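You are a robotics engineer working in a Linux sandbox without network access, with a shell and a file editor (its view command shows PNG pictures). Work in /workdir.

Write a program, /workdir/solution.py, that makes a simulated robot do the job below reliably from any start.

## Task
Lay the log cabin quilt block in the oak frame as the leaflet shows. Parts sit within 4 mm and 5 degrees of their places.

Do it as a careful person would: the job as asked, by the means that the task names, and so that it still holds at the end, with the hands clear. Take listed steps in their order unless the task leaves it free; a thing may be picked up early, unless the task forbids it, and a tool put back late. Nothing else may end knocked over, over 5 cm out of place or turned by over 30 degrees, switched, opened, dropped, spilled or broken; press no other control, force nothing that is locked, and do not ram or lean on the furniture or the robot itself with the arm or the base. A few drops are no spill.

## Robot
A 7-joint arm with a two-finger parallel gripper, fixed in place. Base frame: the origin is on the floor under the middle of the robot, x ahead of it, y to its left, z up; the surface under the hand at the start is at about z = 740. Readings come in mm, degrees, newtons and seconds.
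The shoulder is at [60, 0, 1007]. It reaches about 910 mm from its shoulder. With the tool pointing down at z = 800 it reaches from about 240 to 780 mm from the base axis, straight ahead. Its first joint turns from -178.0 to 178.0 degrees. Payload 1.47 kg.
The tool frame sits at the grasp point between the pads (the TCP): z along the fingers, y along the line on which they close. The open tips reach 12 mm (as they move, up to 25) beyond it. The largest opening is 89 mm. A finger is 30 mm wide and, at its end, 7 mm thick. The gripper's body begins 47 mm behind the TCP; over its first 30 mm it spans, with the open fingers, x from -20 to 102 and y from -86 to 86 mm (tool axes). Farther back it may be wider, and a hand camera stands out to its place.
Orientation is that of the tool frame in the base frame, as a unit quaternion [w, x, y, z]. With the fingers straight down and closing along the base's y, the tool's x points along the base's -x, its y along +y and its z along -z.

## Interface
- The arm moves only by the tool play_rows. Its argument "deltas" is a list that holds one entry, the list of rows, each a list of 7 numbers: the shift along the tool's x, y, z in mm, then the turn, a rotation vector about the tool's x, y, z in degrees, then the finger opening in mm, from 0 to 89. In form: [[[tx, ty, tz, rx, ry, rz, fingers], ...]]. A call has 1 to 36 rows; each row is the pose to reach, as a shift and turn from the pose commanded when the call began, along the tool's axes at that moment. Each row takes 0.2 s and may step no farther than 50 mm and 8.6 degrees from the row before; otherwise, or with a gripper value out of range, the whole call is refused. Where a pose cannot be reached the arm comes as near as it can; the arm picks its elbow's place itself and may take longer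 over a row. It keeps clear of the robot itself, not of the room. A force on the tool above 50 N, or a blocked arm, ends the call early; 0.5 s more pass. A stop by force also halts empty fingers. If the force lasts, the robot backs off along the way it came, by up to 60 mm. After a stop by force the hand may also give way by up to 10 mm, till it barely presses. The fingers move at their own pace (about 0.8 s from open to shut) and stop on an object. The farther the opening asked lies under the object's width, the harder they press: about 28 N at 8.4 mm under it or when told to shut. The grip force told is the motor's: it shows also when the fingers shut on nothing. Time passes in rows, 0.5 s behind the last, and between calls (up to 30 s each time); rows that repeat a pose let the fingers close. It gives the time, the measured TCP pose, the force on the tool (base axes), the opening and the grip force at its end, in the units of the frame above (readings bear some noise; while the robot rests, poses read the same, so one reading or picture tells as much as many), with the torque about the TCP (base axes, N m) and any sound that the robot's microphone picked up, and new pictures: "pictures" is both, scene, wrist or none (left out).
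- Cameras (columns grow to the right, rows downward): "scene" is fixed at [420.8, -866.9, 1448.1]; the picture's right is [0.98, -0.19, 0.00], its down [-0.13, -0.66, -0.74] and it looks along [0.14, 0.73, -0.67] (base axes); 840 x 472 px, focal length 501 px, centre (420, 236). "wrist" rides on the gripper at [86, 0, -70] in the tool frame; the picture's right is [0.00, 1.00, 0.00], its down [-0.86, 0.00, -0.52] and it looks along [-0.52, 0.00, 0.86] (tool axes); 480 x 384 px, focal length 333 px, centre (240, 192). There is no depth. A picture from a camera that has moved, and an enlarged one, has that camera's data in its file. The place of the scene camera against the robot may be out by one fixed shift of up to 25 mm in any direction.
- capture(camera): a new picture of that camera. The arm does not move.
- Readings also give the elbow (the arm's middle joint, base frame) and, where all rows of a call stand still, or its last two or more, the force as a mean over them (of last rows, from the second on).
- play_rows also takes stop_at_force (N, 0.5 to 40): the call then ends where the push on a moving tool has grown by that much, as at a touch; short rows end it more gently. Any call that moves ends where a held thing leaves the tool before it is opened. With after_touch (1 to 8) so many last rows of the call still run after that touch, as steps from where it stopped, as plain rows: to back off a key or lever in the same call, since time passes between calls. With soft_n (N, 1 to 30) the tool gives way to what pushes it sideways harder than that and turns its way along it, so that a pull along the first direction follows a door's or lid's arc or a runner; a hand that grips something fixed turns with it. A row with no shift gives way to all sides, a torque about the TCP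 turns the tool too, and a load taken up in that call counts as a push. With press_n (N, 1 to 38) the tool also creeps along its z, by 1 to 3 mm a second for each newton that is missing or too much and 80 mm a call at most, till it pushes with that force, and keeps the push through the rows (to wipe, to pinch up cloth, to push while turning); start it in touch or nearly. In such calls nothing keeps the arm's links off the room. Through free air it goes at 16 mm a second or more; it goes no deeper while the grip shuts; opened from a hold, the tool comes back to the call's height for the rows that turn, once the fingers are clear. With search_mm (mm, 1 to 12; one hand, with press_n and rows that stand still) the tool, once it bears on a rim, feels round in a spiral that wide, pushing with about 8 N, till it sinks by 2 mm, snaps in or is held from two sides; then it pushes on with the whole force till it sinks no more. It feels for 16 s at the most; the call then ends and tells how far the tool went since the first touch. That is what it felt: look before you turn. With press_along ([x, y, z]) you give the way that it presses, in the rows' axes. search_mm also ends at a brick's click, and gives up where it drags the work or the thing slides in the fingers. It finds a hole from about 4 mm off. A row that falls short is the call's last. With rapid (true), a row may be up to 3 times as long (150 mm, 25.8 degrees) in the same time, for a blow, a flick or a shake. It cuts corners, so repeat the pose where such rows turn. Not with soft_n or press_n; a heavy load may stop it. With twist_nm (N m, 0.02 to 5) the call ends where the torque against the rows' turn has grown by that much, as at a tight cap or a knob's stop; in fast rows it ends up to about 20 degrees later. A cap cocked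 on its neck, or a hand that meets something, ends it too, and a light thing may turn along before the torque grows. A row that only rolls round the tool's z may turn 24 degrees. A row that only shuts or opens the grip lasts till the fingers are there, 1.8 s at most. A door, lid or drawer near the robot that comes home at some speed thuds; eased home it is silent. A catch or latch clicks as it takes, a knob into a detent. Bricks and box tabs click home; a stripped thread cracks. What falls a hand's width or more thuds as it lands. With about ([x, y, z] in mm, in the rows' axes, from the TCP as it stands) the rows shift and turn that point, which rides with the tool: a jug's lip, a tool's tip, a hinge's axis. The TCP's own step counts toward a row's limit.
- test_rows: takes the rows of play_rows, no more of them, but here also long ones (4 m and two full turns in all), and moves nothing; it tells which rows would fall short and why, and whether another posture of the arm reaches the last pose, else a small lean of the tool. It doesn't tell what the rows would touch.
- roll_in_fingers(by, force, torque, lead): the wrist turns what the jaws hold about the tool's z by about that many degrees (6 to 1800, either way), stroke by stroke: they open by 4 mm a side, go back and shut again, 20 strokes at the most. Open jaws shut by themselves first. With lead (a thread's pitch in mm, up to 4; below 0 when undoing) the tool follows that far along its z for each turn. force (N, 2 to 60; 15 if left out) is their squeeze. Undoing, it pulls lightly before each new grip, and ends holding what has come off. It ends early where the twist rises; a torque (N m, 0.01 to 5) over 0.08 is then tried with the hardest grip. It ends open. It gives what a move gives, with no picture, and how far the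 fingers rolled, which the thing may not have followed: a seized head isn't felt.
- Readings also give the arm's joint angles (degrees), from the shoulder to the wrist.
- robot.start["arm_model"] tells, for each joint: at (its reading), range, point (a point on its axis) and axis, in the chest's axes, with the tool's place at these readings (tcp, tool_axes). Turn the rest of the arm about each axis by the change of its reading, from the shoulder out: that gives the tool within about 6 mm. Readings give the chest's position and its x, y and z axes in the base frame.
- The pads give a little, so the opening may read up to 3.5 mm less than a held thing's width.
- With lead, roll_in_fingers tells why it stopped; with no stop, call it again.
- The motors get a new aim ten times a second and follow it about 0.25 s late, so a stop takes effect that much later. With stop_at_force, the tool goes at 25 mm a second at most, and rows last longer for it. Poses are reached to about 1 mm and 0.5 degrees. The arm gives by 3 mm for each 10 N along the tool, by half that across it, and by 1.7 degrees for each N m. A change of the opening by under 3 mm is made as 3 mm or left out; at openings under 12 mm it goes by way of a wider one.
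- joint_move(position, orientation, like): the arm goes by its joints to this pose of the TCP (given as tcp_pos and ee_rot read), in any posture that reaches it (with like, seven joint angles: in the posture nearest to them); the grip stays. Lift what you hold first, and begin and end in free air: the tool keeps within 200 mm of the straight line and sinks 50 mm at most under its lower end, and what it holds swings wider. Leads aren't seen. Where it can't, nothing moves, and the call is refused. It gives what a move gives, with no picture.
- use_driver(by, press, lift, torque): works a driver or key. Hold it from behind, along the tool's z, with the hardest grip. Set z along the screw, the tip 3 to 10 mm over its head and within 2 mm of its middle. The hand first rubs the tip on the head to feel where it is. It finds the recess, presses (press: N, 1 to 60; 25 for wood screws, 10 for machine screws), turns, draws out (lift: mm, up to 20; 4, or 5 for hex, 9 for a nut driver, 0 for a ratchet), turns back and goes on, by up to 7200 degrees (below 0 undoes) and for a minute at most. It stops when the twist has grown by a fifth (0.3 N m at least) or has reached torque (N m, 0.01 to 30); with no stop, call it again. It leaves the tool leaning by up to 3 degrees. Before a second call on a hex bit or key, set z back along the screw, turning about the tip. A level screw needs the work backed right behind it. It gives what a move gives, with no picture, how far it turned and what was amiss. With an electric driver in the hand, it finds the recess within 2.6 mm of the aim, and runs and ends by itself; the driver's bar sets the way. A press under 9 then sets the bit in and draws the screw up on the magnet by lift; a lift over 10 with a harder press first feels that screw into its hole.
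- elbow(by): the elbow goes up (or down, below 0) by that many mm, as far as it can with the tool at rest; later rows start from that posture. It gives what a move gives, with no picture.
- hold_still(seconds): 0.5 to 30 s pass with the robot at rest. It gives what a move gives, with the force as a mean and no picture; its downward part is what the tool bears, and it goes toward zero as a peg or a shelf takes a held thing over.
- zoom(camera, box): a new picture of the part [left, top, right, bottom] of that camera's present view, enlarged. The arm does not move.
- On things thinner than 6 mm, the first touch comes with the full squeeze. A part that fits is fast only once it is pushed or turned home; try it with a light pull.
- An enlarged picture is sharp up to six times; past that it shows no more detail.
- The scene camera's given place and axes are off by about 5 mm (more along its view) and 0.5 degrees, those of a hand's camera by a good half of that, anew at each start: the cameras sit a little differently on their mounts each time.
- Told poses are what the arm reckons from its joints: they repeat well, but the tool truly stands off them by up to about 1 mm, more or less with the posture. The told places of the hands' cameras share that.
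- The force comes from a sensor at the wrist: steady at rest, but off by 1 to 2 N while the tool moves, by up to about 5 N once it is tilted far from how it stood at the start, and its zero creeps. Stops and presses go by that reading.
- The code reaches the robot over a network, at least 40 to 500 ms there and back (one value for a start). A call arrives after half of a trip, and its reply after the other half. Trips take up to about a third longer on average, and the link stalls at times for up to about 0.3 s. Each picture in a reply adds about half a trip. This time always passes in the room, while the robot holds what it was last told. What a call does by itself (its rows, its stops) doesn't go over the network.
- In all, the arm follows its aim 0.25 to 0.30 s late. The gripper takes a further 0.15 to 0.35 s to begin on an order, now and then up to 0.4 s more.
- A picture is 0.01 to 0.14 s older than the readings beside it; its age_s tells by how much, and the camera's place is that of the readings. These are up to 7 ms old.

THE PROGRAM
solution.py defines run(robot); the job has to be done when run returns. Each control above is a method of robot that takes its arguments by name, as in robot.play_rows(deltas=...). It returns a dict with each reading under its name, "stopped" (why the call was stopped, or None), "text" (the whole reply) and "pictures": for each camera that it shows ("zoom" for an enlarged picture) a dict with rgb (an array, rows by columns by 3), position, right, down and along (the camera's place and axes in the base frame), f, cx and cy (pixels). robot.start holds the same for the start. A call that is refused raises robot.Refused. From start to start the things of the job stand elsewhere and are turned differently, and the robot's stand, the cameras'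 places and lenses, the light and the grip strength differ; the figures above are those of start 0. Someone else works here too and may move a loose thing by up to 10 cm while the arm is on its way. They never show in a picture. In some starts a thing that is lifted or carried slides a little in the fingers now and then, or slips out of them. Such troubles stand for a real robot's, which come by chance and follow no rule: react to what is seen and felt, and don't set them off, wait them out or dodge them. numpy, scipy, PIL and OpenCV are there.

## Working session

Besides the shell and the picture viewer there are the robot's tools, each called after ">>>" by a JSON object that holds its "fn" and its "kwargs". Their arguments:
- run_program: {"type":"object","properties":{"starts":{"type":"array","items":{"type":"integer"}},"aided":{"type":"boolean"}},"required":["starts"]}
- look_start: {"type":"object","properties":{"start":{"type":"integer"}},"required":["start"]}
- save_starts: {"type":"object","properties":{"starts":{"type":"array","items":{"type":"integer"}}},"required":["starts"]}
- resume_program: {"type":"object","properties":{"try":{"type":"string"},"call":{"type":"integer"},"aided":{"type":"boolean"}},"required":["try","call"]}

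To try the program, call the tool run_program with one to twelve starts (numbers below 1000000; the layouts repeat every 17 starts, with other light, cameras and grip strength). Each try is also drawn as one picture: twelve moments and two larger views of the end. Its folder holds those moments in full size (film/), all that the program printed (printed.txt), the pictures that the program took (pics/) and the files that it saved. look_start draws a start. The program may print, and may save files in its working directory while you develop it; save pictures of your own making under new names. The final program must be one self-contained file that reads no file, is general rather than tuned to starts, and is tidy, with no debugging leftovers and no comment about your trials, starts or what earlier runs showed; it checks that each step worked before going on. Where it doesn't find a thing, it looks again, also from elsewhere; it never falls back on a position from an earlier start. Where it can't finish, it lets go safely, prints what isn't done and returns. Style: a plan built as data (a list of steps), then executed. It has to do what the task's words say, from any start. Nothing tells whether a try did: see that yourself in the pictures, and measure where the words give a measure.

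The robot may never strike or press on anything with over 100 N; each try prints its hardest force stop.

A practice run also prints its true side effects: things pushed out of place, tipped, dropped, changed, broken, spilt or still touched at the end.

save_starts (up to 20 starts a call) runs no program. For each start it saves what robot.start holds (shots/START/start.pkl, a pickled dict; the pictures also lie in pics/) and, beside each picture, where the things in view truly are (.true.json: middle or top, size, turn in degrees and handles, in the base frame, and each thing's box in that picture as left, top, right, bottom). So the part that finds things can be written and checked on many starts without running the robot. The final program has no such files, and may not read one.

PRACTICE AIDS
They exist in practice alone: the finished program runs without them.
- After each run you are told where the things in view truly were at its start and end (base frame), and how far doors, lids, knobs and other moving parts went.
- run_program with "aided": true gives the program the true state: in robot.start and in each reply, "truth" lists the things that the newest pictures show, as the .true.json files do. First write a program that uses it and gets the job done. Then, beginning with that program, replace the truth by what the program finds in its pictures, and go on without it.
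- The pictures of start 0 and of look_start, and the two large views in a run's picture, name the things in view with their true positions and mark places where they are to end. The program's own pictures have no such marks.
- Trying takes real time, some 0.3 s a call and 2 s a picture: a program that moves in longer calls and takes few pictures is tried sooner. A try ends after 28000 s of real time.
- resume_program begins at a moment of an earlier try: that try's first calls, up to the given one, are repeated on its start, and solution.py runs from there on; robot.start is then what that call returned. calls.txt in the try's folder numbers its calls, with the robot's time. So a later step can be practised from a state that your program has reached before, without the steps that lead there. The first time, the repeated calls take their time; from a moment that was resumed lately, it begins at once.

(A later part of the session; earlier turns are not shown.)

>>> {"fn": "run_program", "kwargs": {"starts": [2001,2002,2003,2004,2005,2006,2007,2008,2009,2010,2011,2012]}}

```text
start 2001: the program ran to its end; ended at 847 s after 378 calls; force stops 0; side effects: none; picture: runs/022_start2001/film.png
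truly, at the start (base frame, mm): red square middle [478.0, -491.0, 748.0], turned -23.0 degrees; short yellow strip middle [475.0, 117.0, 748.0], turned 29.0 degrees; long yellow strip middle [449.0, -403.0, 748.0], turned 10.0 degrees; short teal strip middle [443.0, 28.0, 748.0], turned 26.0 degrees; long teal strip middle [699.0, -279.0, 748.0], turned 17.0 degrees; short white strip middle [777.0, 310.0, 748.0], turned -1.0 degrees; long white strip middle [750.0, 155.0, 748.0], turned 0.0 degrees; short green strip middle [575.0, 309.0, 748.0], turned -27.0 degrees; long green strip middle [726.0, -353.0, 748.0], turned -7.0 degrees; short pink strip middle [572.0, -357.0, 748.0], turned -11.0 degrees; long pink strip middle [806.0, -412.0, 748.0], turned -12.0 degrees; short blue strip middle [591.0, 143.0, 748.0], turned 2.0 degrees; long blue strip middle [684.0, 209.0, 748.0], turned 14.0 degrees; short orange strip middle [563.0, -288.0, 748.0], turned 16.0 degrees; long orange strip middle [729.0, 97.0, 748.0], turned -4.0 degrees; oak frame middle [648.0, -100.0, 750.0], turned -90.0 degrees
truly, at the end (base frame, mm): red square middle [620.0, -92.0, 760.0], turned 0.0 degrees; short yellow strip middle [621.0, -122.0, 760.0], turned 0.0 degrees; long yellow strip middle [652.0, -102.0, 760.0], turned -90.0 degrees; short teal strip middle [632.0, -60.0, 760.0], turned 0.0 degrees; long teal strip middle [590.0, -91.0, 760.0], turned -90.0 degrees; short white strip middle [622.0, -142.0, 760.0], turned 0.0 degrees; long white strip middle [672.0, -102.0, 760.0], turned -90.0 degrees; short green strip middle [631.0, -40.0, 760.0], turned 0.0 degrees; long green strip middle [570.0, -91.0, 760.0], turned -90.0 degrees; short pink strip middle [621.0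, -162.0, 760.0], turned 0.0 degrees; long pink strip middle [692.0, -102.0, 760.0], turned -90.0 degrees; short blue strip middle [631.0, -20.0, 760.0], turned 0.0 degrees; long blue strip middle [550.0, -91.0, 760.0], turned -90.0 degrees; short orange strip middle [621.0, -181.0, 760.0], turned 0.0 degrees; long orange strip middle [711.0, -101.0, 760.0], turned -90.0 degrees; oak frame middle [648.0, -101.0, 750.0], turned -90.0 degrees
[61 t=143] long blue strip: it did not find the wall; trying again
[378 t=847] The block is laid.

start 2002: the program ran to its end; ended at 852 s after 404 calls; force stops 0; side effects: none; picture: runs/022_start2002/film.png
truly, at the start (base frame, mm): red square middle [456.0, -447.0, 748.0], turned -14.0 degrees; short yellow strip middle [529.0, 263.0, 748.0], turned 37.0 degrees; long yellow strip middle [468.0, -292.0, 748.0], turned -28.0 degrees; short teal strip middle [486.0, 91.0, 748.0], turned -28.0 degrees; long teal strip middle [761.0, -291.0, 748.0], turned 13.0 degrees; short white strip middle [849.0, 235.0, 748.0], turned -27.0 degrees; long white strip middle [738.0, 151.0, 748.0], turned 1.0 degrees; short green strip middle [607.0, 326.0, 748.0], turned -17.0 degrees; long green strip middle [740.0, -348.0, 748.0], turned -3.0 degrees; short pink strip middle [496.0, -354.0, 748.0], turned -3.0 degrees; long pink strip middle [775.0, -416.0, 748.0], turned -17.0 degrees; short blue strip middle [569.0, 159.0, 748.0], turned 1.0 degrees; long blue strip middle [657.0, 220.0, 748.0], turned -16.0 degrees; short orange strip middle [606.0, -271.0, 748.0], turned 24.0 degrees; long orange strip middle [704.0, 94.0, 748.0], turned -12.0 degrees; oak frame middle [648.0, -100.0, 750.0], turned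 -90.0 degrees
truly, at the end (base frame, mm): red square middle [621.0, -89.0, 760.0], turned 90.0 degrees; short yellow strip middle [620.0, -121.0, 760.0], turned 0.0 degrees; long yellow strip middle [651.0, -100.0, 760.0], turned -90.0 degrees; short teal strip middle [631.0, -59.0, 760.0], turned 0.0 degrees; long teal strip middle [589.0, -90.0, 760.0], turned -90.0 degrees; short white strip middle [621.0, -141.0, 760.0], turned 0.0 degrees; long white strip middle [671.0, -100.0, 760.0], turned -90.0 degrees; short green strip middle [630.0, -39.0, 760.0], turned 0.0 degrees; long green strip middle [569.0, -90.0, 760.0], turned -90.0 degrees; short pink strip middle [621.0, -160.0, 760.0], turned 0.0 degrees; long pink strip middle [691.0, -100.0, 760.0], turned -90.0 degrees; short blue strip middle [630.0, -19.0, 760.0], turned 0.0 degrees; long blue strip middle [550.0, -90.0, 760.0], turned -90.0 degrees; short orange strip middle [621.0, -180.0, 760.0], turned 0.0 degrees; long orange strip middle [711.0, -100.0, 760.0], turned -90.0 degrees; oak frame middle [648.0, -100.0, 750.0], turned -90.0 degrees
[58 t=127] long blue strip: it slipped out of the fingers; trying again
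[80 t=173] long blue strip: it slipped out of the fingers; trying again
[376 t=788] red square: it slipped out of the fingers; trying again
[404 t=852] The block is laid.

start 2003: the program ran to its end; ended at 814 s after 347 calls; force stops 0; side effects: none; picture: runs/022_start2003/film.png
truly, at the start (base frame, mm): red square middle [535.0, -524.0, 748.0], turned 3.0 degrees; short yellow strip middle [474.0, 229.0, 748.0], turned 4.0 degrees; long yellow strip middle [483.0, -404.0, 748.0], turned 2.0 degrees; short teal strip middle [563.0, 57.0, 748.0], turned -11.0 degrees; long teal strip middle [695.0, -277.0, 748.0], turned -38.0 degrees; short white strip middle [817.0, 287.0, 748.0], turned -34.0 degrees; long white strip middle [731.0, 175.0, 748.0], turned 4.0 degrees; short green strip middle [501.0, 295.0, 748.0], turned 10.0 degrees; long green strip middle [731.0, -370.0, 748.0], turned 14.0 degrees; short pink strip middle [482.0, -346.0, 748.0], turned -1.0 degrees; long pink strip middle [730.0, -448.0, 748.0], turned -24.0 degrees; short blue strip middle [518.0, 152.0, 748.0], turned -11.0 degrees; long blue strip middle [668.0, 230.0, 748.0], turned 0.0 degrees; short orange strip middle [533.0, -307.0, 748.0], turned 2.0 degrees; long orange strip middle [727.0, 87.0, 748.0], turned 21.0 degrees; oak frame middle [648.0, -100.0, 750.0], turned -90.0 degrees
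truly, at the end (base frame, mm): red square middle [620.0, -90.0, 760.0], turned 0.0 degrees; short yellow strip middle [622.0, -121.0, 760.0], turned 0.0 degrees; long yellow strip middle [652.0, -100.0, 760.0], turned -90.0 degrees; short teal strip middle [631.0, -59.0, 760.0], turned 0.0 degrees; long teal strip middle [590.0, -91.0, 760.0], turned -90.0 degrees; short white strip middle [622.0, -141.0, 760.0], turned 0.0 degrees; long white strip middle [671.0, -100.0, 760.0], turned -90.0 degrees; short green strip middle [631.0, -40.0, 760.0], turned 0.0 degrees; long green strip middle [570.0, -91.0, 760.0], turned -90.0 degrees; short pink strip middle [622.0, -161.0, 760.0], turned 0.0 degrees; long pink strip middle [691.0, -100.0, 760.0], turned -90.0 degrees; short blue strip middle [630.0, -20.0, 760.0], turned 0.0 degrees; long blue strip middle [550.0, -91.0, 760.0], turned -90.0 degrees; short orange strip middle [621.0, -181.0, 760.0], turned 0.0 degrees; long orange strip middle [711.0, -100.0, 760.0], turned -90.0 degrees; oak frame middle [648.0, -100.0, 750.0], turned -90.0 degrees
[347 t=814] The block is laid.

start 2004: the program ran to its end; ended at 787 s after 365 calls; force stops 0; side effects: none; picture: runs/022_start2004/film.png
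truly, at the start (base frame, mm): red square middle [508.0, -480.0, 748.0], turned -11.0 degrees; short yellow strip middle [455.0, 209.0, 748.0], turned -16.0 degrees; long yellow strip middle [544.0, -406.0, 748.0], turned -35.0 degrees; short teal strip middle [433.0, 0.0, 748.0], turned -5.0 degrees; long teal strip middle [733.0, -289.0, 748.0], turned 1.0 degrees; short white strip middle [832.0, 254.0, 748.0], turned -19.0 degrees; long white strip middle [755.0, 149.0, 748.0], turned -2.0 degrees; short green strip middle [545.0, 271.0, 748.0], turned -16.0 degrees; long green strip middle [803.0, -372.0, 748.0], turned -26.0 degrees; short pink strip middle [566.0, -340.0, 748.0], turned 2.0 degrees; long pink strip middle [761.0, -451.0, 748.0], turned 1.0 degrees; short blue strip middle [577.0, 149.0, 748.0], turned -3.0 degrees; long blue strip middle [668.0, 204.0, 748.0], turned 10.0 degrees; short orange strip middle [580.0, -296.0, 748.0], turned -3.0 degrees; long orange strip middle [704.0, 85.0, 748.0], turned -12.0 degrees; oak frame middle [648.0, -100.0, 750.0], turned -90.0 degrees
truly, at the end (base frame, mm): red square middle [620.0, -89.0, 760.0], turned 0.0 degrees; short yellow strip middle [621.0, -121.0, 760.0], turned 0.0 degrees; long yellow strip middle [651.0, -101.0, 760.0], turned -90.0 degrees; short teal strip middle [631.0, -59.0, 760.0], turned 0.0 degrees; long teal strip middle [589.0, -90.0, 760.0], turned -90.0 degrees; short white strip middle [621.0, -141.0, 760.0], turned 0.0 degrees; long white strip middle [671.0, -101.0, 760.0], turned -90.0 degrees; short green strip middle [631.0, -39.0, 760.0], turned 0.0 degrees; long green strip middle [569.0, -90.0, 760.0], turned -90.0 degrees; short pink strip middle [621.0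, -161.0, 760.0], turned 0.0 degrees; long pink strip middle [691.0, -100.0, 760.0], turned -90.0 degrees; short blue strip middle [630.0, -19.0, 760.0], turned 0.0 degrees; long blue strip middle [549.0, -90.0, 760.0], turned -90.0 degrees; short orange strip middle [620.0, -180.0, 760.0], turned 0.0 degrees; long orange strip middle [710.0, -100.0, 760.0], turned -90.0 degrees; oak frame middle [647.0, -100.0, 750.0], turned -90.0 degrees
[175 t=375] short green strip: it is not where it was; trying again
[365 t=786] The block is laid.

start 2005: the program ran to its end; ended at 820 s after 378 calls; force stops 0; side effects: none; picture: runs/022_start2005/film.png
truly, at the start (base frame, mm): red square middle [486.0, -491.0, 748.0], turned -20.0 degrees; short yellow strip middle [416.0, 126.0, 748.0], turned -9.0 degrees; long yellow strip middle [580.0, -446.0, 748.0], turned 31.0 degrees; short teal strip middle [491.0, 71.0, 748.0], turned 29.0 degrees; long teal strip middle [693.0, -283.0, 748.0], turned -4.0 degrees; short white strip middle [820.0, 308.0, 748.0], turned 26.0 degrees; long white strip middle [704.0, 186.0, 748.0], turned 0.0 degrees; short green strip middle [520.0, 291.0, 748.0], turned 8.0 degrees; long green strip middle [738.0, -342.0, 748.0], turned 12.0 degrees; short pink strip middle [562.0, -344.0, 748.0], turned -12.0 degrees; long pink strip middle [703.0, -408.0, 748.0], turned -8.0 degrees; short blue strip middle [552.0, 170.0, 748.0], turned -11.0 degrees; long blue strip middle [714.0, 226.0, 748.0], turned -2.0 degrees; short orange strip middle [498.0, -284.0, 748.0], turned -4.0 degrees; long orange strip middle [713.0, 73.0, 748.0], turned 20.0 degrees
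truly, at the end (base frame, mm): red square middle [621.0, -88.0, 760.0], turned 1.0 degrees; short yellow strip middle [622.0, -120.0, 760.0], turned 0.0 degrees; long yellow strip middle [652.0, -99.0, 760.0], turned -90.0 degrees; short teal strip middle [632.0, -58.0, 760.0], turned 0.0 degrees; long teal strip middle [590.0, -90.0, 760.0], turned -90.0 degrees; short white strip middle [622.0, -140.0, 760.0], turned 0.0 degrees; long white strip middle [672.0, -99.0, 760.0], turned -90.0 degrees; short green strip middle [631.0, -38.0, 760.0], turned 0.0 degrees; long green strip middle [570.0, -90.0, 760.0], turned -90.0 degrees; short pink strip middle [622.0, -160.0, 760.0], turned 0.0 degrees; long pink strip middle [692.0, -99.0, 760.0], turned -90.0 degrees; short blue strip middle [631.0, -19.0, 760.0], turned 0.0 degrees; long blue strip middle [550.0, -89.0, 760.0], turned -90.0 degrees; short orange strip middle [622.0, -180.0, 760.0], turned 0.0 degrees; long orange strip middle [711.0, -99.0, 760.0], turned -90.0 degrees; oak frame middle [649.0, -99.0, 750.0], turned -90.0 degrees
[20 t=52] long orange strip: it met something over its place; trying again
[55 t=130] short orange strip: the fingers met something on the way down; trying again
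[378 t=820] The block is laid.

start 2006: the program ran to its end; ended at 799 s after 379 calls; force stops 0; side effects: none; picture: runs/022_start2006/film.png
truly, at the start (base frame, mm): red square middle [546.0, -507.0, 748.0], turned 26.0 degrees; short yellow strip middle [549.0, 207.0, 748.0], turned 6.0 degrees; long yellow strip middle [573.0, -444.0, 748.0], turned -12.0 degrees; short teal strip middle [545.0, 76.0, 748.0], turned 25.0 degrees; long teal strip middle [692.0, -273.0, 748.0], turned 24.0 degrees; short white strip middle [881.0, 185.0, 748.0], turned -8.0 degrees; long white strip middle [700.0, 137.0, 748.0], turned 0.0 degrees; short green strip middle [596.0, 322.0, 748.0], turned 22.0 degrees; long green strip middle [737.0, -345.0, 748.0], turned -3.0 degrees; short pink strip middle [503.0, -332.0, 748.0], turned -1.0 degrees; long pink strip middle [669.0, -394.0, 748.0], turned -2.0 degrees; short blue strip middle [556.0, 141.0, 748.0], turned -8.0 degrees; long blue strip middle [742.0, 249.0, 748.0], turned 0.0 degrees; short orange strip middle [548.0, -277.0, 748.0], turned -12.0 degrees; long orange strip middle [715.0, 61.0, 748.0], turned 15.0 degrees; oak frame middle [648.0, -100.0, 750.0], turned -90.0 degrees
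truly, at the end (base frame, mm): red square middle [620.0, -91.0, 760.0], turned 91.0 degrees; short yellow strip middle [620.0, -122.0, 760.0], turned 0.0 degrees; long yellow strip middle [650.0, -100.0, 760.0], turned -90.0 degrees; short teal strip middle [630.0, -60.0, 760.0], turned 0.0 degrees; long teal strip middle [588.0, -91.0, 760.0], turned -90.0 degrees; short white strip middle [620.0, -142.0, 760.0], turned 0.0 degrees; long white strip middle [670.0, -101.0, 760.0], turned -90.0 degrees; short green strip middle [629.0, -40.0, 760.0], turned 0.0 degrees; long green strip middle [569.0, -91.0, 760.0], turned -90.0 degrees; short pink strip middle [620.0, -161.0, 760.0], turned 0.0 degrees; long pink strip middle [690.0, -101.0, 760.0], turned -90.0 degrees; short blue strip middle [629.0, -20.0, 760.0], turned 0.0 degrees; long blue strip middle [549.0, -90.0, 760.0], turned -90.0 degrees; short orange strip middle [620.0, -181.0, 760.0], turned 0.0 degrees; long orange strip middle [710.0, -100.0, 760.0], turned -90.0 degrees; oak frame middle [647.0, -101.0, 750.0], turned -90.0 degrees
[15 t=41] long orange strip: the fingers met something on the way down; trying again
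[379 t=799] The block is laid.

start 2007: the program ran to its end; ended at 820 s after 381 calls; force stops 0; side effects: none; picture: runs/022_start2007/film.png
truly, at the start (base frame, mm): red square middle [612.0, -355.0, 748.0], turned -26.0 degrees; short yellow strip middle [435.0, 214.0, 748.0], turned 33.0 degrees; long yellow strip middle [574.0, -448.0, 748.0], turned 38.0 degrees; short teal strip middle [495.0, 109.0, 748.0], turned 0.0 degrees; long teal strip middle [719.0, -288.0, 748.0], turned -32.0 degrees; short white strip middle [864.0, 286.0, 748.0], turned 10.0 degrees; long white strip middle [745.0, 159.0, 748.0], turned 0.0 degrees; short green strip middle [628.0, 300.0, 748.0], turned -10.0 degrees; long green strip middle [880.0, -281.0, 748.0], turned -33.0 degrees; short pink strip middle [490.0, -368.0, 748.0], turned -15.0 degrees; long pink strip middle [733.0, -409.0, 748.0], turned -4.0 degrees; short blue strip middle [501.0, 158.0, 748.0], turned -8.0 degrees; long blue strip middle [692.0, 224.0, 748.0], turned 16.0 degrees; short orange strip middle [486.0, -262.0, 748.0], turned -13.0 degrees; long orange strip middle [708.0, 102.0, 748.0], turned 11.0 degrees
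truly, at the end (base frame, mm): red square middle [619.0, -91.0, 760.0], turned -1.0 degrees; short yellow strip middle [620.0, -122.0, 760.0], turned 0.0 degrees; long yellow strip middle [651.0, -102.0, 760.0], turned -90.0 degrees; short teal strip middle [631.0, -60.0, 760.0], turned 0.0 degrees; long teal strip middle [589.0, -91.0, 760.0], turned -90.0 degrees; short white strip middle [619.0, -142.0, 760.0], turned 0.0 degrees; long white strip middle [671.0, -101.0, 760.0], turned -90.0 degrees; short green strip middle [631.0, -40.0, 760.0], turned 0.0 degrees; long green strip middle [569.0, -91.0, 760.0], turned -90.0 degrees; short pink strip middle [620.0, -161.0, 760.0], turned 0.0 degrees; long pink strip middle [690.0, -101.0, 760.0], turned -90.0 degrees; short blue strip middle [630.0, -20.0, 760.0], turned 0.0 degrees; long blue strip middle [549.0, -91.0, 760.0], turned -90.0 degrees; short orange strip middle [620.0, -181.0, 760.0], turned 0.0 degrees; long orange strip middle [710.0, -101.0, 760.0], turned -90.0 degrees; oak frame middle [647.0, -101.0, 750.0], turned -90.0 degrees
[17 t=45] long orange strip: it slipped out of the fingers; trying again
[171 t=366] long green strip: it slipped out of the fingers; trying again
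[381 t=820] The block is laid.

start 2008: the program ran to its end; ended at 894 s after 357 calls; force stops 0; side effects: none; picture: runs/022_start2008/film.png
truly, at the start (base frame, mm): red square middle [537.0, -501.0, 748.0], turned 6.0 degrees; short yellow strip middle [452.0, 230.0, 748.0], turned -9.0 degrees; long yellow strip middle [626.0, -438.0, 748.0], turned -21.0 degrees; short teal strip middle [419.0, -25.0, 748.0], turned 11.0 degrees; long teal strip middle [686.0, -301.0, 748.0], turned 5.0 degrees; short white strip middle [717.0, 249.0, 748.0], turned 1.0 degrees; long white strip middle [749.0, 147.0, 748.0], turned -8.0 degrees; short green strip middle [505.0, 310.0, 748.0], turned 11.0 degrees; long green strip middle [751.0, -350.0, 748.0], turned 0.0 degrees; short pink strip middle [498.0, -346.0, 748.0], turned 4.0 degrees; long pink strip middle [791.0, -434.0, 748.0], turned -17.0 degrees; short blue strip middle [507.0, 169.0, 748.0], turned -8.0 degrees; long blue strip middle [715.0, 201.0, 748.0], turned -7.0 degrees; short orange strip middle [523.0, -273.0, 748.0], turned -18.0 degrees; long orange strip middle [690.0, 72.0, 748.0], turned 11.0 degrees; oak frame middle [648.0, -100.0, 750.0], turned -90.0 degrees
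truly, at the end (base frame, mm): red square middle [622.0, -90.0, 760.0], turned 89.0 degrees; short yellow strip middle [621.0, -122.0, 760.0], turned 0.0 degrees; long yellow strip middle [652.0, -102.0, 760.0], turned -90.0 degrees; short teal strip middle [631.0, -60.0, 760.0], turned 0.0 degrees; long teal strip middle [590.0, -91.0, 760.0], turned -90.0 degrees; short white strip middle [621.0, -142.0, 760.0], turned 0.0 degrees; long white strip middle [672.0, -102.0, 760.0], turned -90.0 degrees; short green strip middle [631.0, -40.0, 760.0], turned 0.0 degrees; long green strip middle [570.0, -91.0, 760.0], turned -90.0 degrees; short pink strip middle [622.0, -162.0, 760.0], turned 0.0 degrees; long pink strip middle [691.0, -102.0, 760.0], turned -90.0 degrees; short blue strip middle [631.0, -20.0, 760.0], turned 0.0 degrees; long blue strip middle [550.0, -91.0, 760.0], turned -90.0 degrees; short orange strip middle [621.0, -181.0, 760.0], turned 0.0 degrees; long orange strip middle [711.0, -101.0, 760.0], turned -90.0 degrees; oak frame middle [648.0, -101.0, 750.0], turned -90.0 degrees
[53 t=138] long blue strip: it is not where it was; trying again
[357 t=894] The block is laid.

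start 2009: the program ran to its end; ended at 897 s after 358 calls; force stops 0; side effects: none; picture: runs/022_start2009/film.png
truly, at the start (base frame, mm): red square middle [449.0, -435.0, 748.0], turned -28.0 degrees; short yellow strip middle [487.0, 227.0, 748.0], turned -36.0 degrees; long yellow strip middle [540.0, -427.0, 748.0], turned -22.0 degrees; short teal strip middle [657.0, 89.0, 748.0], turned 11.0 degrees; long teal strip middle [767.0, -299.0, 748.0], turned -1.0 degrees; short white strip middle [693.0, 330.0, 748.0], turned -21.0 degrees; long white strip middle [758.0, 140.0, 748.0], turned -15.0 degrees; short green strip middle [569.0, 313.0, 748.0], turned -26.0 degrees; long green strip middle [730.0, -376.0, 748.0], turned 5.0 degrees; short pink strip middle [463.0, -353.0, 748.0], turned -14.0 degrees; long pink strip middle [713.0, -454.0, 748.0], turned -24.0 degrees; short blue strip middle [511.0, 149.0, 748.0], turned 12.0 degrees; long blue strip middle [661.0, 224.0, 748.0], turned 5.0 degrees; short orange strip middle [579.0, -277.0, 748.0], turned -6.0 degrees; long orange strip middle [794.0, 74.0, 748.0], turned 5.0 degrees; oak frame middle [648.0, -100.0, 750.0], turned -90.0 degrees
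truly, at the end (base frame, mm): red square middle [621.0, -91.0, 760.0], turned 0.0 degrees; short yellow strip middle [620.0, -122.0, 760.0], turned 0.0 degrees; long yellow strip middle [650.0, -101.0, 760.0], turned -90.0 degrees; short teal strip middle [630.0, -60.0, 760.0], turned 0.0 degrees; long teal strip middle [589.0, -91.0, 760.0], turned -90.0 degrees; short white strip middle [620.0, -141.0, 760.0], turned 0.0 degrees; long white strip middle [670.0, -101.0, 760.0], turned -90.0 degrees; short green strip middle [630.0, -40.0, 760.0], turned 0.0 degrees; long green strip middle [569.0, -91.0, 760.0], turned -90.0 degrees; short pink strip middle [620.0, -161.0, 760.0], turned 0.0 degrees; long pink strip middle [690.0, -101.0, 760.0], turned -90.0 degrees; short blue strip middle [629.0, -20.0, 760.0], turned 0.0 degrees; long blue strip middle [549.0, -91.0, 760.0], turned -90.0 degrees; short orange strip middle [620.0, -181.0, 760.0], turned 0.0 degrees; long orange strip middle [710.0, -101.0, 760.0], turned -90.0 degrees; oak frame middle [647.0, -100.0, 750.0], turned -90.0 degrees
[358 t=896] The block is laid.

start 2010: the program ran to its end; ended at 912 s after 402 calls; force stops 0; side effects: none; picture: runs/022_start2010/film.png
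truly, at the start (base frame, mm): red square middle [455.0, -366.0, 748.0], turned -14.0 degrees; short yellow strip middle [423.0, 213.0, 748.0], turned 25.0 degrees; long yellow strip middle [590.0, -437.0, 748.0], turned 5.0 degrees; short teal strip middle [449.0, 49.0, 748.0], turned 14.0 degrees; long teal strip middle [762.0, -262.0, 748.0], turned 4.0 degrees; short white strip middle [808.0, 294.0, 748.0], turned 5.0 degrees; long white strip middle [732.0, 154.0, 748.0], turned -2.0 degrees; short green strip middle [596.0, 310.0, 748.0], turned -19.0 degrees; long green strip middle [728.0, -358.0, 748.0], turned -5.0 degrees; short pink strip middle [574.0, -360.0, 748.0], turned 13.0 degrees; long pink strip middle [736.0, -441.0, 748.0], turned 28.0 degrees; short blue strip middle [472.0, 137.0, 748.0], turned -5.0 degrees; long blue strip middle [662.0, 213.0, 748.0], turned -13.0 degrees; short orange strip middle [518.0, -282.0, 748.0], turned -22.0 degrees; long orange strip middle [709.0, 110.0, 748.0], turned -4.0 degrees
truly, at the end (base frame, mm): red square middle [621.0, -90.0, 760.0], turned 0.0 degrees; short yellow strip middle [622.0, -122.0, 760.0], turned 0.0 degrees; long yellow strip middle [652.0, -102.0, 760.0], turned -90.0 degrees; short teal strip middle [632.0, -60.0, 760.0], turned 0.0 degrees; long teal strip middle [590.0, -91.0, 760.0], turned -90.0 degrees; short white strip middle [622.0, -142.0, 760.0], turned 0.0 degrees; long white strip middle [672.0, -102.0, 760.0], turned -90.0 degrees; short green strip middle [632.0, -40.0, 760.0], turned 0.0 degrees; long green strip middle [570.0, -91.0, 760.0], turned -90.0 degrees; short pink strip middle [622.0, -162.0, 760.0], turned 0.0 degrees; long pink strip middle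 [692.0, -102.0, 760.0], turned -90.0 degrees; short blue strip middle [632.0, -20.0, 760.0], turned 0.0 degrees; long blue strip middle [551.0, -91.0, 760.0], turned -90.0 degrees; short orange strip middle [622.0, -181.0, 760.0], turned 0.0 degrees; long orange strip middle [711.0, -101.0, 760.0], turned -90.0 degrees; oak frame middle [649.0, -101.0, 750.0], turned -90.0 degrees
[186 t=420] short green strip: it did not go down into its place; trying again
[402 t=911] The block is laid.

start 2011: the program ran to its end; ended at 847 s after 403 calls; force stops 0; side effects: none; picture: runs/022_start2011/film.png
truly, at the start (base frame, mm): red square middle [463.0, -484.0, 748.0], turned -19.0 degrees; short yellow strip middle [408.0, 116.0, 748.0], turned 33.0 degrees; long yellow strip middle [469.0, -411.0, 748.0], turned -10.0 degrees; short teal strip middle [452.0, -10.0, 748.0], turned 39.0 degrees; long teal strip middle [742.0, -259.0, 748.0], turned -4.0 degrees; short white strip middle [674.0, 333.0, 748.0], turned 36.0 degrees; long white strip middle [769.0, 152.0, 748.0], turned 1.0 degrees; short green strip middle [490.0, 284.0, 748.0], turned 18.0 degrees; long green strip middle [724.0, -365.0, 748.0], turned 2.0 degrees; short pink strip middle [486.0, -331.0, 748.0], turned 35.0 degrees; long pink strip middle [747.0, -431.0, 748.0], turned -15.0 degrees; short blue strip middle [590.0, 160.0, 748.0], turned 3.0 degrees; long blue strip middle [715.0, 210.0, 748.0], turned -7.0 degrees; short orange strip middle [529.0, -256.0, 748.0], turned 0.0 degrees; long orange strip middle [718.0, 110.0, 748.0], turned 3.0 degrees; oak frame middle [648.0, -100.0, 750.0], turned -90.0 degrees
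truly, at the end (base frame, mm): red square middle [619.0, -89.0, 760.0], turned 0.0 degrees; short yellow strip middle [621.0, -121.0, 760.0], turned 0.0 degrees; long yellow strip middle [651.0, -100.0, 760.0], turned -90.0 degrees; short teal strip middle [630.0, -59.0, 760.0], turned 0.0 degrees; long teal strip middle [589.0, -91.0, 760.0], turned -90.0 degrees; short white strip middle [621.0, -140.0, 760.0], turned 0.0 degrees; long white strip middle [671.0, -100.0, 760.0], turned -90.0 degrees; short green strip middle [631.0, -39.0, 760.0], turned 0.0 degrees; long green strip middle [570.0, -90.0, 760.0], turned -90.0 degrees; short pink strip middle [621.0, -160.0, 760.0], turned 0.0 degrees; long pink strip middle [691.0, -99.0, 760.0], turned -90.0 degrees; short blue strip middle [630.0, -19.0, 760.0], turned 0.0 degrees; long blue strip middle [550.0, -90.0, 760.0], turned -90.0 degrees; short orange strip middle [621.0, -180.0, 760.0], turned 0.0 degrees; long orange strip middle [711.0, -99.0, 760.0], turned -90.0 degrees; oak frame middle [648.0, -99.0, 750.0], turned -90.0 degrees
[108 t=227] long pink strip: it slipped out of the fingers; trying again
[119 t=253] long pink strip: it slipped out of the fingers; trying again
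[182 t=383] long green strip: it slipped out of the fingers; trying again
[403 t=846] The block is laid.

start 2012: the program ran to its end; ended at 775 s after 361 calls; force stops 0; side effects: none; picture: runs/022_start2012/film.png
truly, at the start (base frame, mm): red square middle [478.0, -482.0, 748.0], turned 6.0 degrees; short yellow strip middle [557.0, 229.0, 748.0], turned 23.0 degrees; long yellow strip middle [422.0, -308.0, 748.0], turned -27.0 degrees; short teal strip middle [544.0, 84.0, 748.0], turned -1.0 degrees; long teal strip middle [751.0, -307.0, 748.0], turned -11.0 degrees; short white strip middle [754.0, 264.0, 748.0], turned -10.0 degrees; long white strip middle [700.0, 157.0, 748.0], turned -14.0 degrees; short green strip middle [570.0, 324.0, 748.0], turned -26.0 degrees; long green strip middle [807.0, -355.0, 748.0], turned -1.0 degrees; short pink strip middle [607.0, -357.0, 748.0], turned -1.0 degrees; long pink strip middle [703.0, -399.0, 748.0], turned -1.0 degrees; short blue strip middle [548.0, 143.0, 748.0], turned 2.0 degrees; long blue strip middle [689.0, 214.0, 748.0], turned 5.0 degrees; short orange strip middle [593.0, -301.0, 748.0], turned -3.0 degrees; long orange strip middle [699.0, 70.0, 748.0], turned 10.0 degrees
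truly, at the end (base frame, mm): red square middle [622.0, -89.0, 760.0], turned 90.0 degrees; short yellow strip middle [622.0, -120.0, 760.0], turned 0.0 degrees; long yellow strip middle [652.0, -100.0, 760.0], turned -90.0 degrees; short teal strip middle [631.0, -58.0, 760.0], turned 0.0 degrees; long teal strip middle [590.0, -90.0, 760.0], turned -90.0 degrees; short white strip middle [621.0, -140.0, 760.0], turned 0.0 degrees; long white strip middle [672.0, -100.0, 760.0], turned -90.0 degrees; short green strip middle [632.0, -38.0, 760.0], turned 0.0 degrees; long green strip middle [570.0, -90.0, 760.0], turned -90.0 degrees; short pink strip middle [622.0, -160.0, 760.0], turned 0.0 degrees; long pink strip middle [692.0, -100.0, 760.0], turned -90.0 degrees; short blue strip middle [630.0, -19.0, 760.0], turned 0.0 degrees; long blue strip middle [550.0, -90.0, 760.0], turned -90.0 degrees; short orange strip middle [621.0, -180.0, 760.0], turned 0.0 degrees; long orange strip middle [711.0, -99.0, 760.0], turned -90.0 degrees; oak frame middle [649.0, -99.0, 750.0], turned -90.0 degrees
[361 t=775] The block is laid.
```

```bash
cd /workdir; python3 dev/lg.py 022_start2001 56 63 | cut -c1-110; echo; python3 dev/lg.py 022_start2005 15 22 | cut -c1-110; python3 dev/lg.py 022_start2005 52 57 | cut -c1-110; echo; python3 dev/lg.py 022_start2006 12 18 | cut -c1-110; echo; python3 dev/lg.py 022_start2010 178 188 | cut -c1-110
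```

```text
56 pick/go 3 P 697.3 214.1 768.8 13.0 0.1 -0.2 F -0.2 -0.1 0.3 w 19.5 
57 pick/go 4  697.5 214.0 810.8 13.0 -0.0 -0.2 F -0.2 -0.1 -0.3 w 19.5 
58 travel/go 15  572.0 -98.1 810.6 -90.2 -1.2 0.2 F -0.1 0.0 -0.2 w 19.5 
59 insert/go 2  570.6 -96.7 804.1 -90.7 -0.9 -0.2 F 0.0 -0.1 -0.2 w 19.5 
60 insert/feel 7  571.2 -97.0 791.3 -90.2 -1.2 0.1 F -0.2 0.0 -0.1 w 19.5 
61 insert/feel 16  570.9 -105.7 790.8 -90.2 -1.2 0.1 F -0.4 1.5 0.2 w 19.5 
62 back_off/rise_to 3  570.7 -106.4 814.2 -90.6 -0.8 -0.2 F -0.2 0.0 -0.4 w 19.5 

15 pick/feel 7  733.3 80.7 768.1 20.3 -0.4 -0.1 F -0.1 0.0 0.2 w 34.0 
16 pick/go 3 P 733.5 80.6 767.8 20.3 -0.4 -0.1 F 0.2 -0.1 0.4 w 20.0 
17 pick/go 4  733.6 80.8 810.3 20.3 -0.4 -0.1 F -0.2 0.5 -0.2 w 19.6 
18 travel/go 16  689.1 -119.7 812.5 -90.3 -3.2 0.2 F 0.1 -0.2 0.0 w 19.6 
19 insert/go 3  690.5 -119.3 797.4 -90.3 -3.5 -0.3 F 0.2 0.1 0.0 w 19.6 
20 insert/feel 6  690.9 -119.3 789.7 -90.2 -3.4 -0.0 F 0.0 0.1 0.3 w 19.6 TOUCH
21 back_off/rise_to 3  690.5 -119.4 813.5 -90.2 -3.4 -0.0 F 0.2 0.2 0.1 w 19.6 
52 travel/go 9 P 490.5 -277.5 904.7 -33.0 20.1 0.2 F 0.3 0.1 -0.2 w 88.8 
53 travel/go 6 P 510.1 -284.1 830.2 -4.7 -0.1 -0.2 F 0.0 0.3 0.5 w 69.6 
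54 pick/go 4  509.9 -283.9 795.0 -4.2 0.2 0.2 F 0.0 0.5 0.3 w 33.6 
55 pick/feel 7  510.2 -283.7 780.1 -4.7 -0.2 -0.1 F -0.2 0.2 1.2 w 34.0 TOUCH
56 back_off/rise_to 4  509.2 -284.1 813.6 -4.7 -0.1 -0.2 F 0.2 0.3 0.7 w 34.0 

12 travel/go 6 P 703.3 60.5 905.7 5.2 19.7 0.1 F 0.2 -0.1 -0.2 w 88.8 
13 travel/go 5 P 734.1 64.9 830.8 15.5 0.2 -0.0 F -0.1 0.0 -0.4 w 69.5 
14 pick/go 4  734.5 65.0 795.1 15.5 -0.0 0.0 F 0.0 0.2 -0.2 w 33.5 
15 pick/feel 7  735.0 65.9 780.3 15.5 0.0 0.1 F 0.1 -0.1 0.1 w 33.5 TOUCH
16 back_off/rise_to 4  734.5 66.0 813.7 15.5 -0.0 0.0 F 0.0 -0.4 -0.6 w 33.5 
17 travel/go 5 P 703.1 58.9 905.8 5.1 20.1 0.1 F 0.3 -0.2 -0.3 w 88.8 

178 pick/go 3 P 596.5 309.2 769.6 -19.2 -0.0 0.2 F 0.0 0.4 0.2 w 19.6 
179 pick/go 4  596.3 309.3 811.9 -19.2 -0.1 0.1 F 0.1 0.3 -0.2 w 19.6 
180 travel/go 13  630.5 -59.3 817.5 -0.4 -6.2 -0.1 F 0.1 0.4 0.0 w 19.6 
181 insert/go 3  630.3 -60.1 809.8 0.2 -6.5 0.2 F 0.0 0.1 -0.2 w 19.6 
182 insert/feel 7  629.7 -60.2 800.2 -0.4 -6.3 -0.1 F 0.3 0.2 0.7 w 19.6 TOUCH
183 insert/go 1  629.7 -60.0 801.9 -0.4 -6.2 -0.1 F 0.1 0.3 0.0 w 19.6 
184 insert/feel 16  634.1 -59.7 801.4 -0.4 -6.2 -0.1 F -0.4 0.3 -0.1 w 19.6 TOUCH
185 insert/feel 23  630.9 -60.0 789.9 -0.2 -0.2 0.2 F 0.1 0.3 0.1 w 19.6 TOUCH
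186 insert/feel 11  630.9 -60.0 789.9 -0.2 -0.2 0.2 F -0.4 0.2 0.8 w 19.6 TOUCH
187 back_off/rise_to 3  630.3 -59.7 814.4 -0.2 -0.3 0.2 F 0.2 0.4 -0.1 w 19.6 
```

```bash
cd /workdir && cat dev/build.sh && ls && grep -n "SHORT_OF_WALL" src/*.py
```

```text
#!/bin/bash
cd /workdir; cat src/a_head.py src/b_vision.py src/c_arm.py src/d_job.py > dev/clean.py
if [ "$1" = clean ]; then cp dev/clean.py solution.py; else cat dev/clean.py dev/hook.py $1 > solution.py; fi
python3 -m pyflakes dev/clean.py 2>/dev/null; python3 -c "exec(open('solution.py').read())" && wc -l dev/clean.py
dev
pics
runs
shots
solution.py
src
start0
src/d_job.py:8:SHORT_OF_WALL = 4.5     # a part is dipped into the frame this far from the wall that it then feels for
src/d_job.py:481:        entry = at_height(spot.point(nose), self.middle[2] + front) + (play(part) / 2 - SHORT_OF_WALL) * sum(walls)
src/d_job.py:491:            if not self.feel(Leg(arm.tcp + (SHORT_OF_WALL + 5) * wall, axes, step=0.6), force=2):
```

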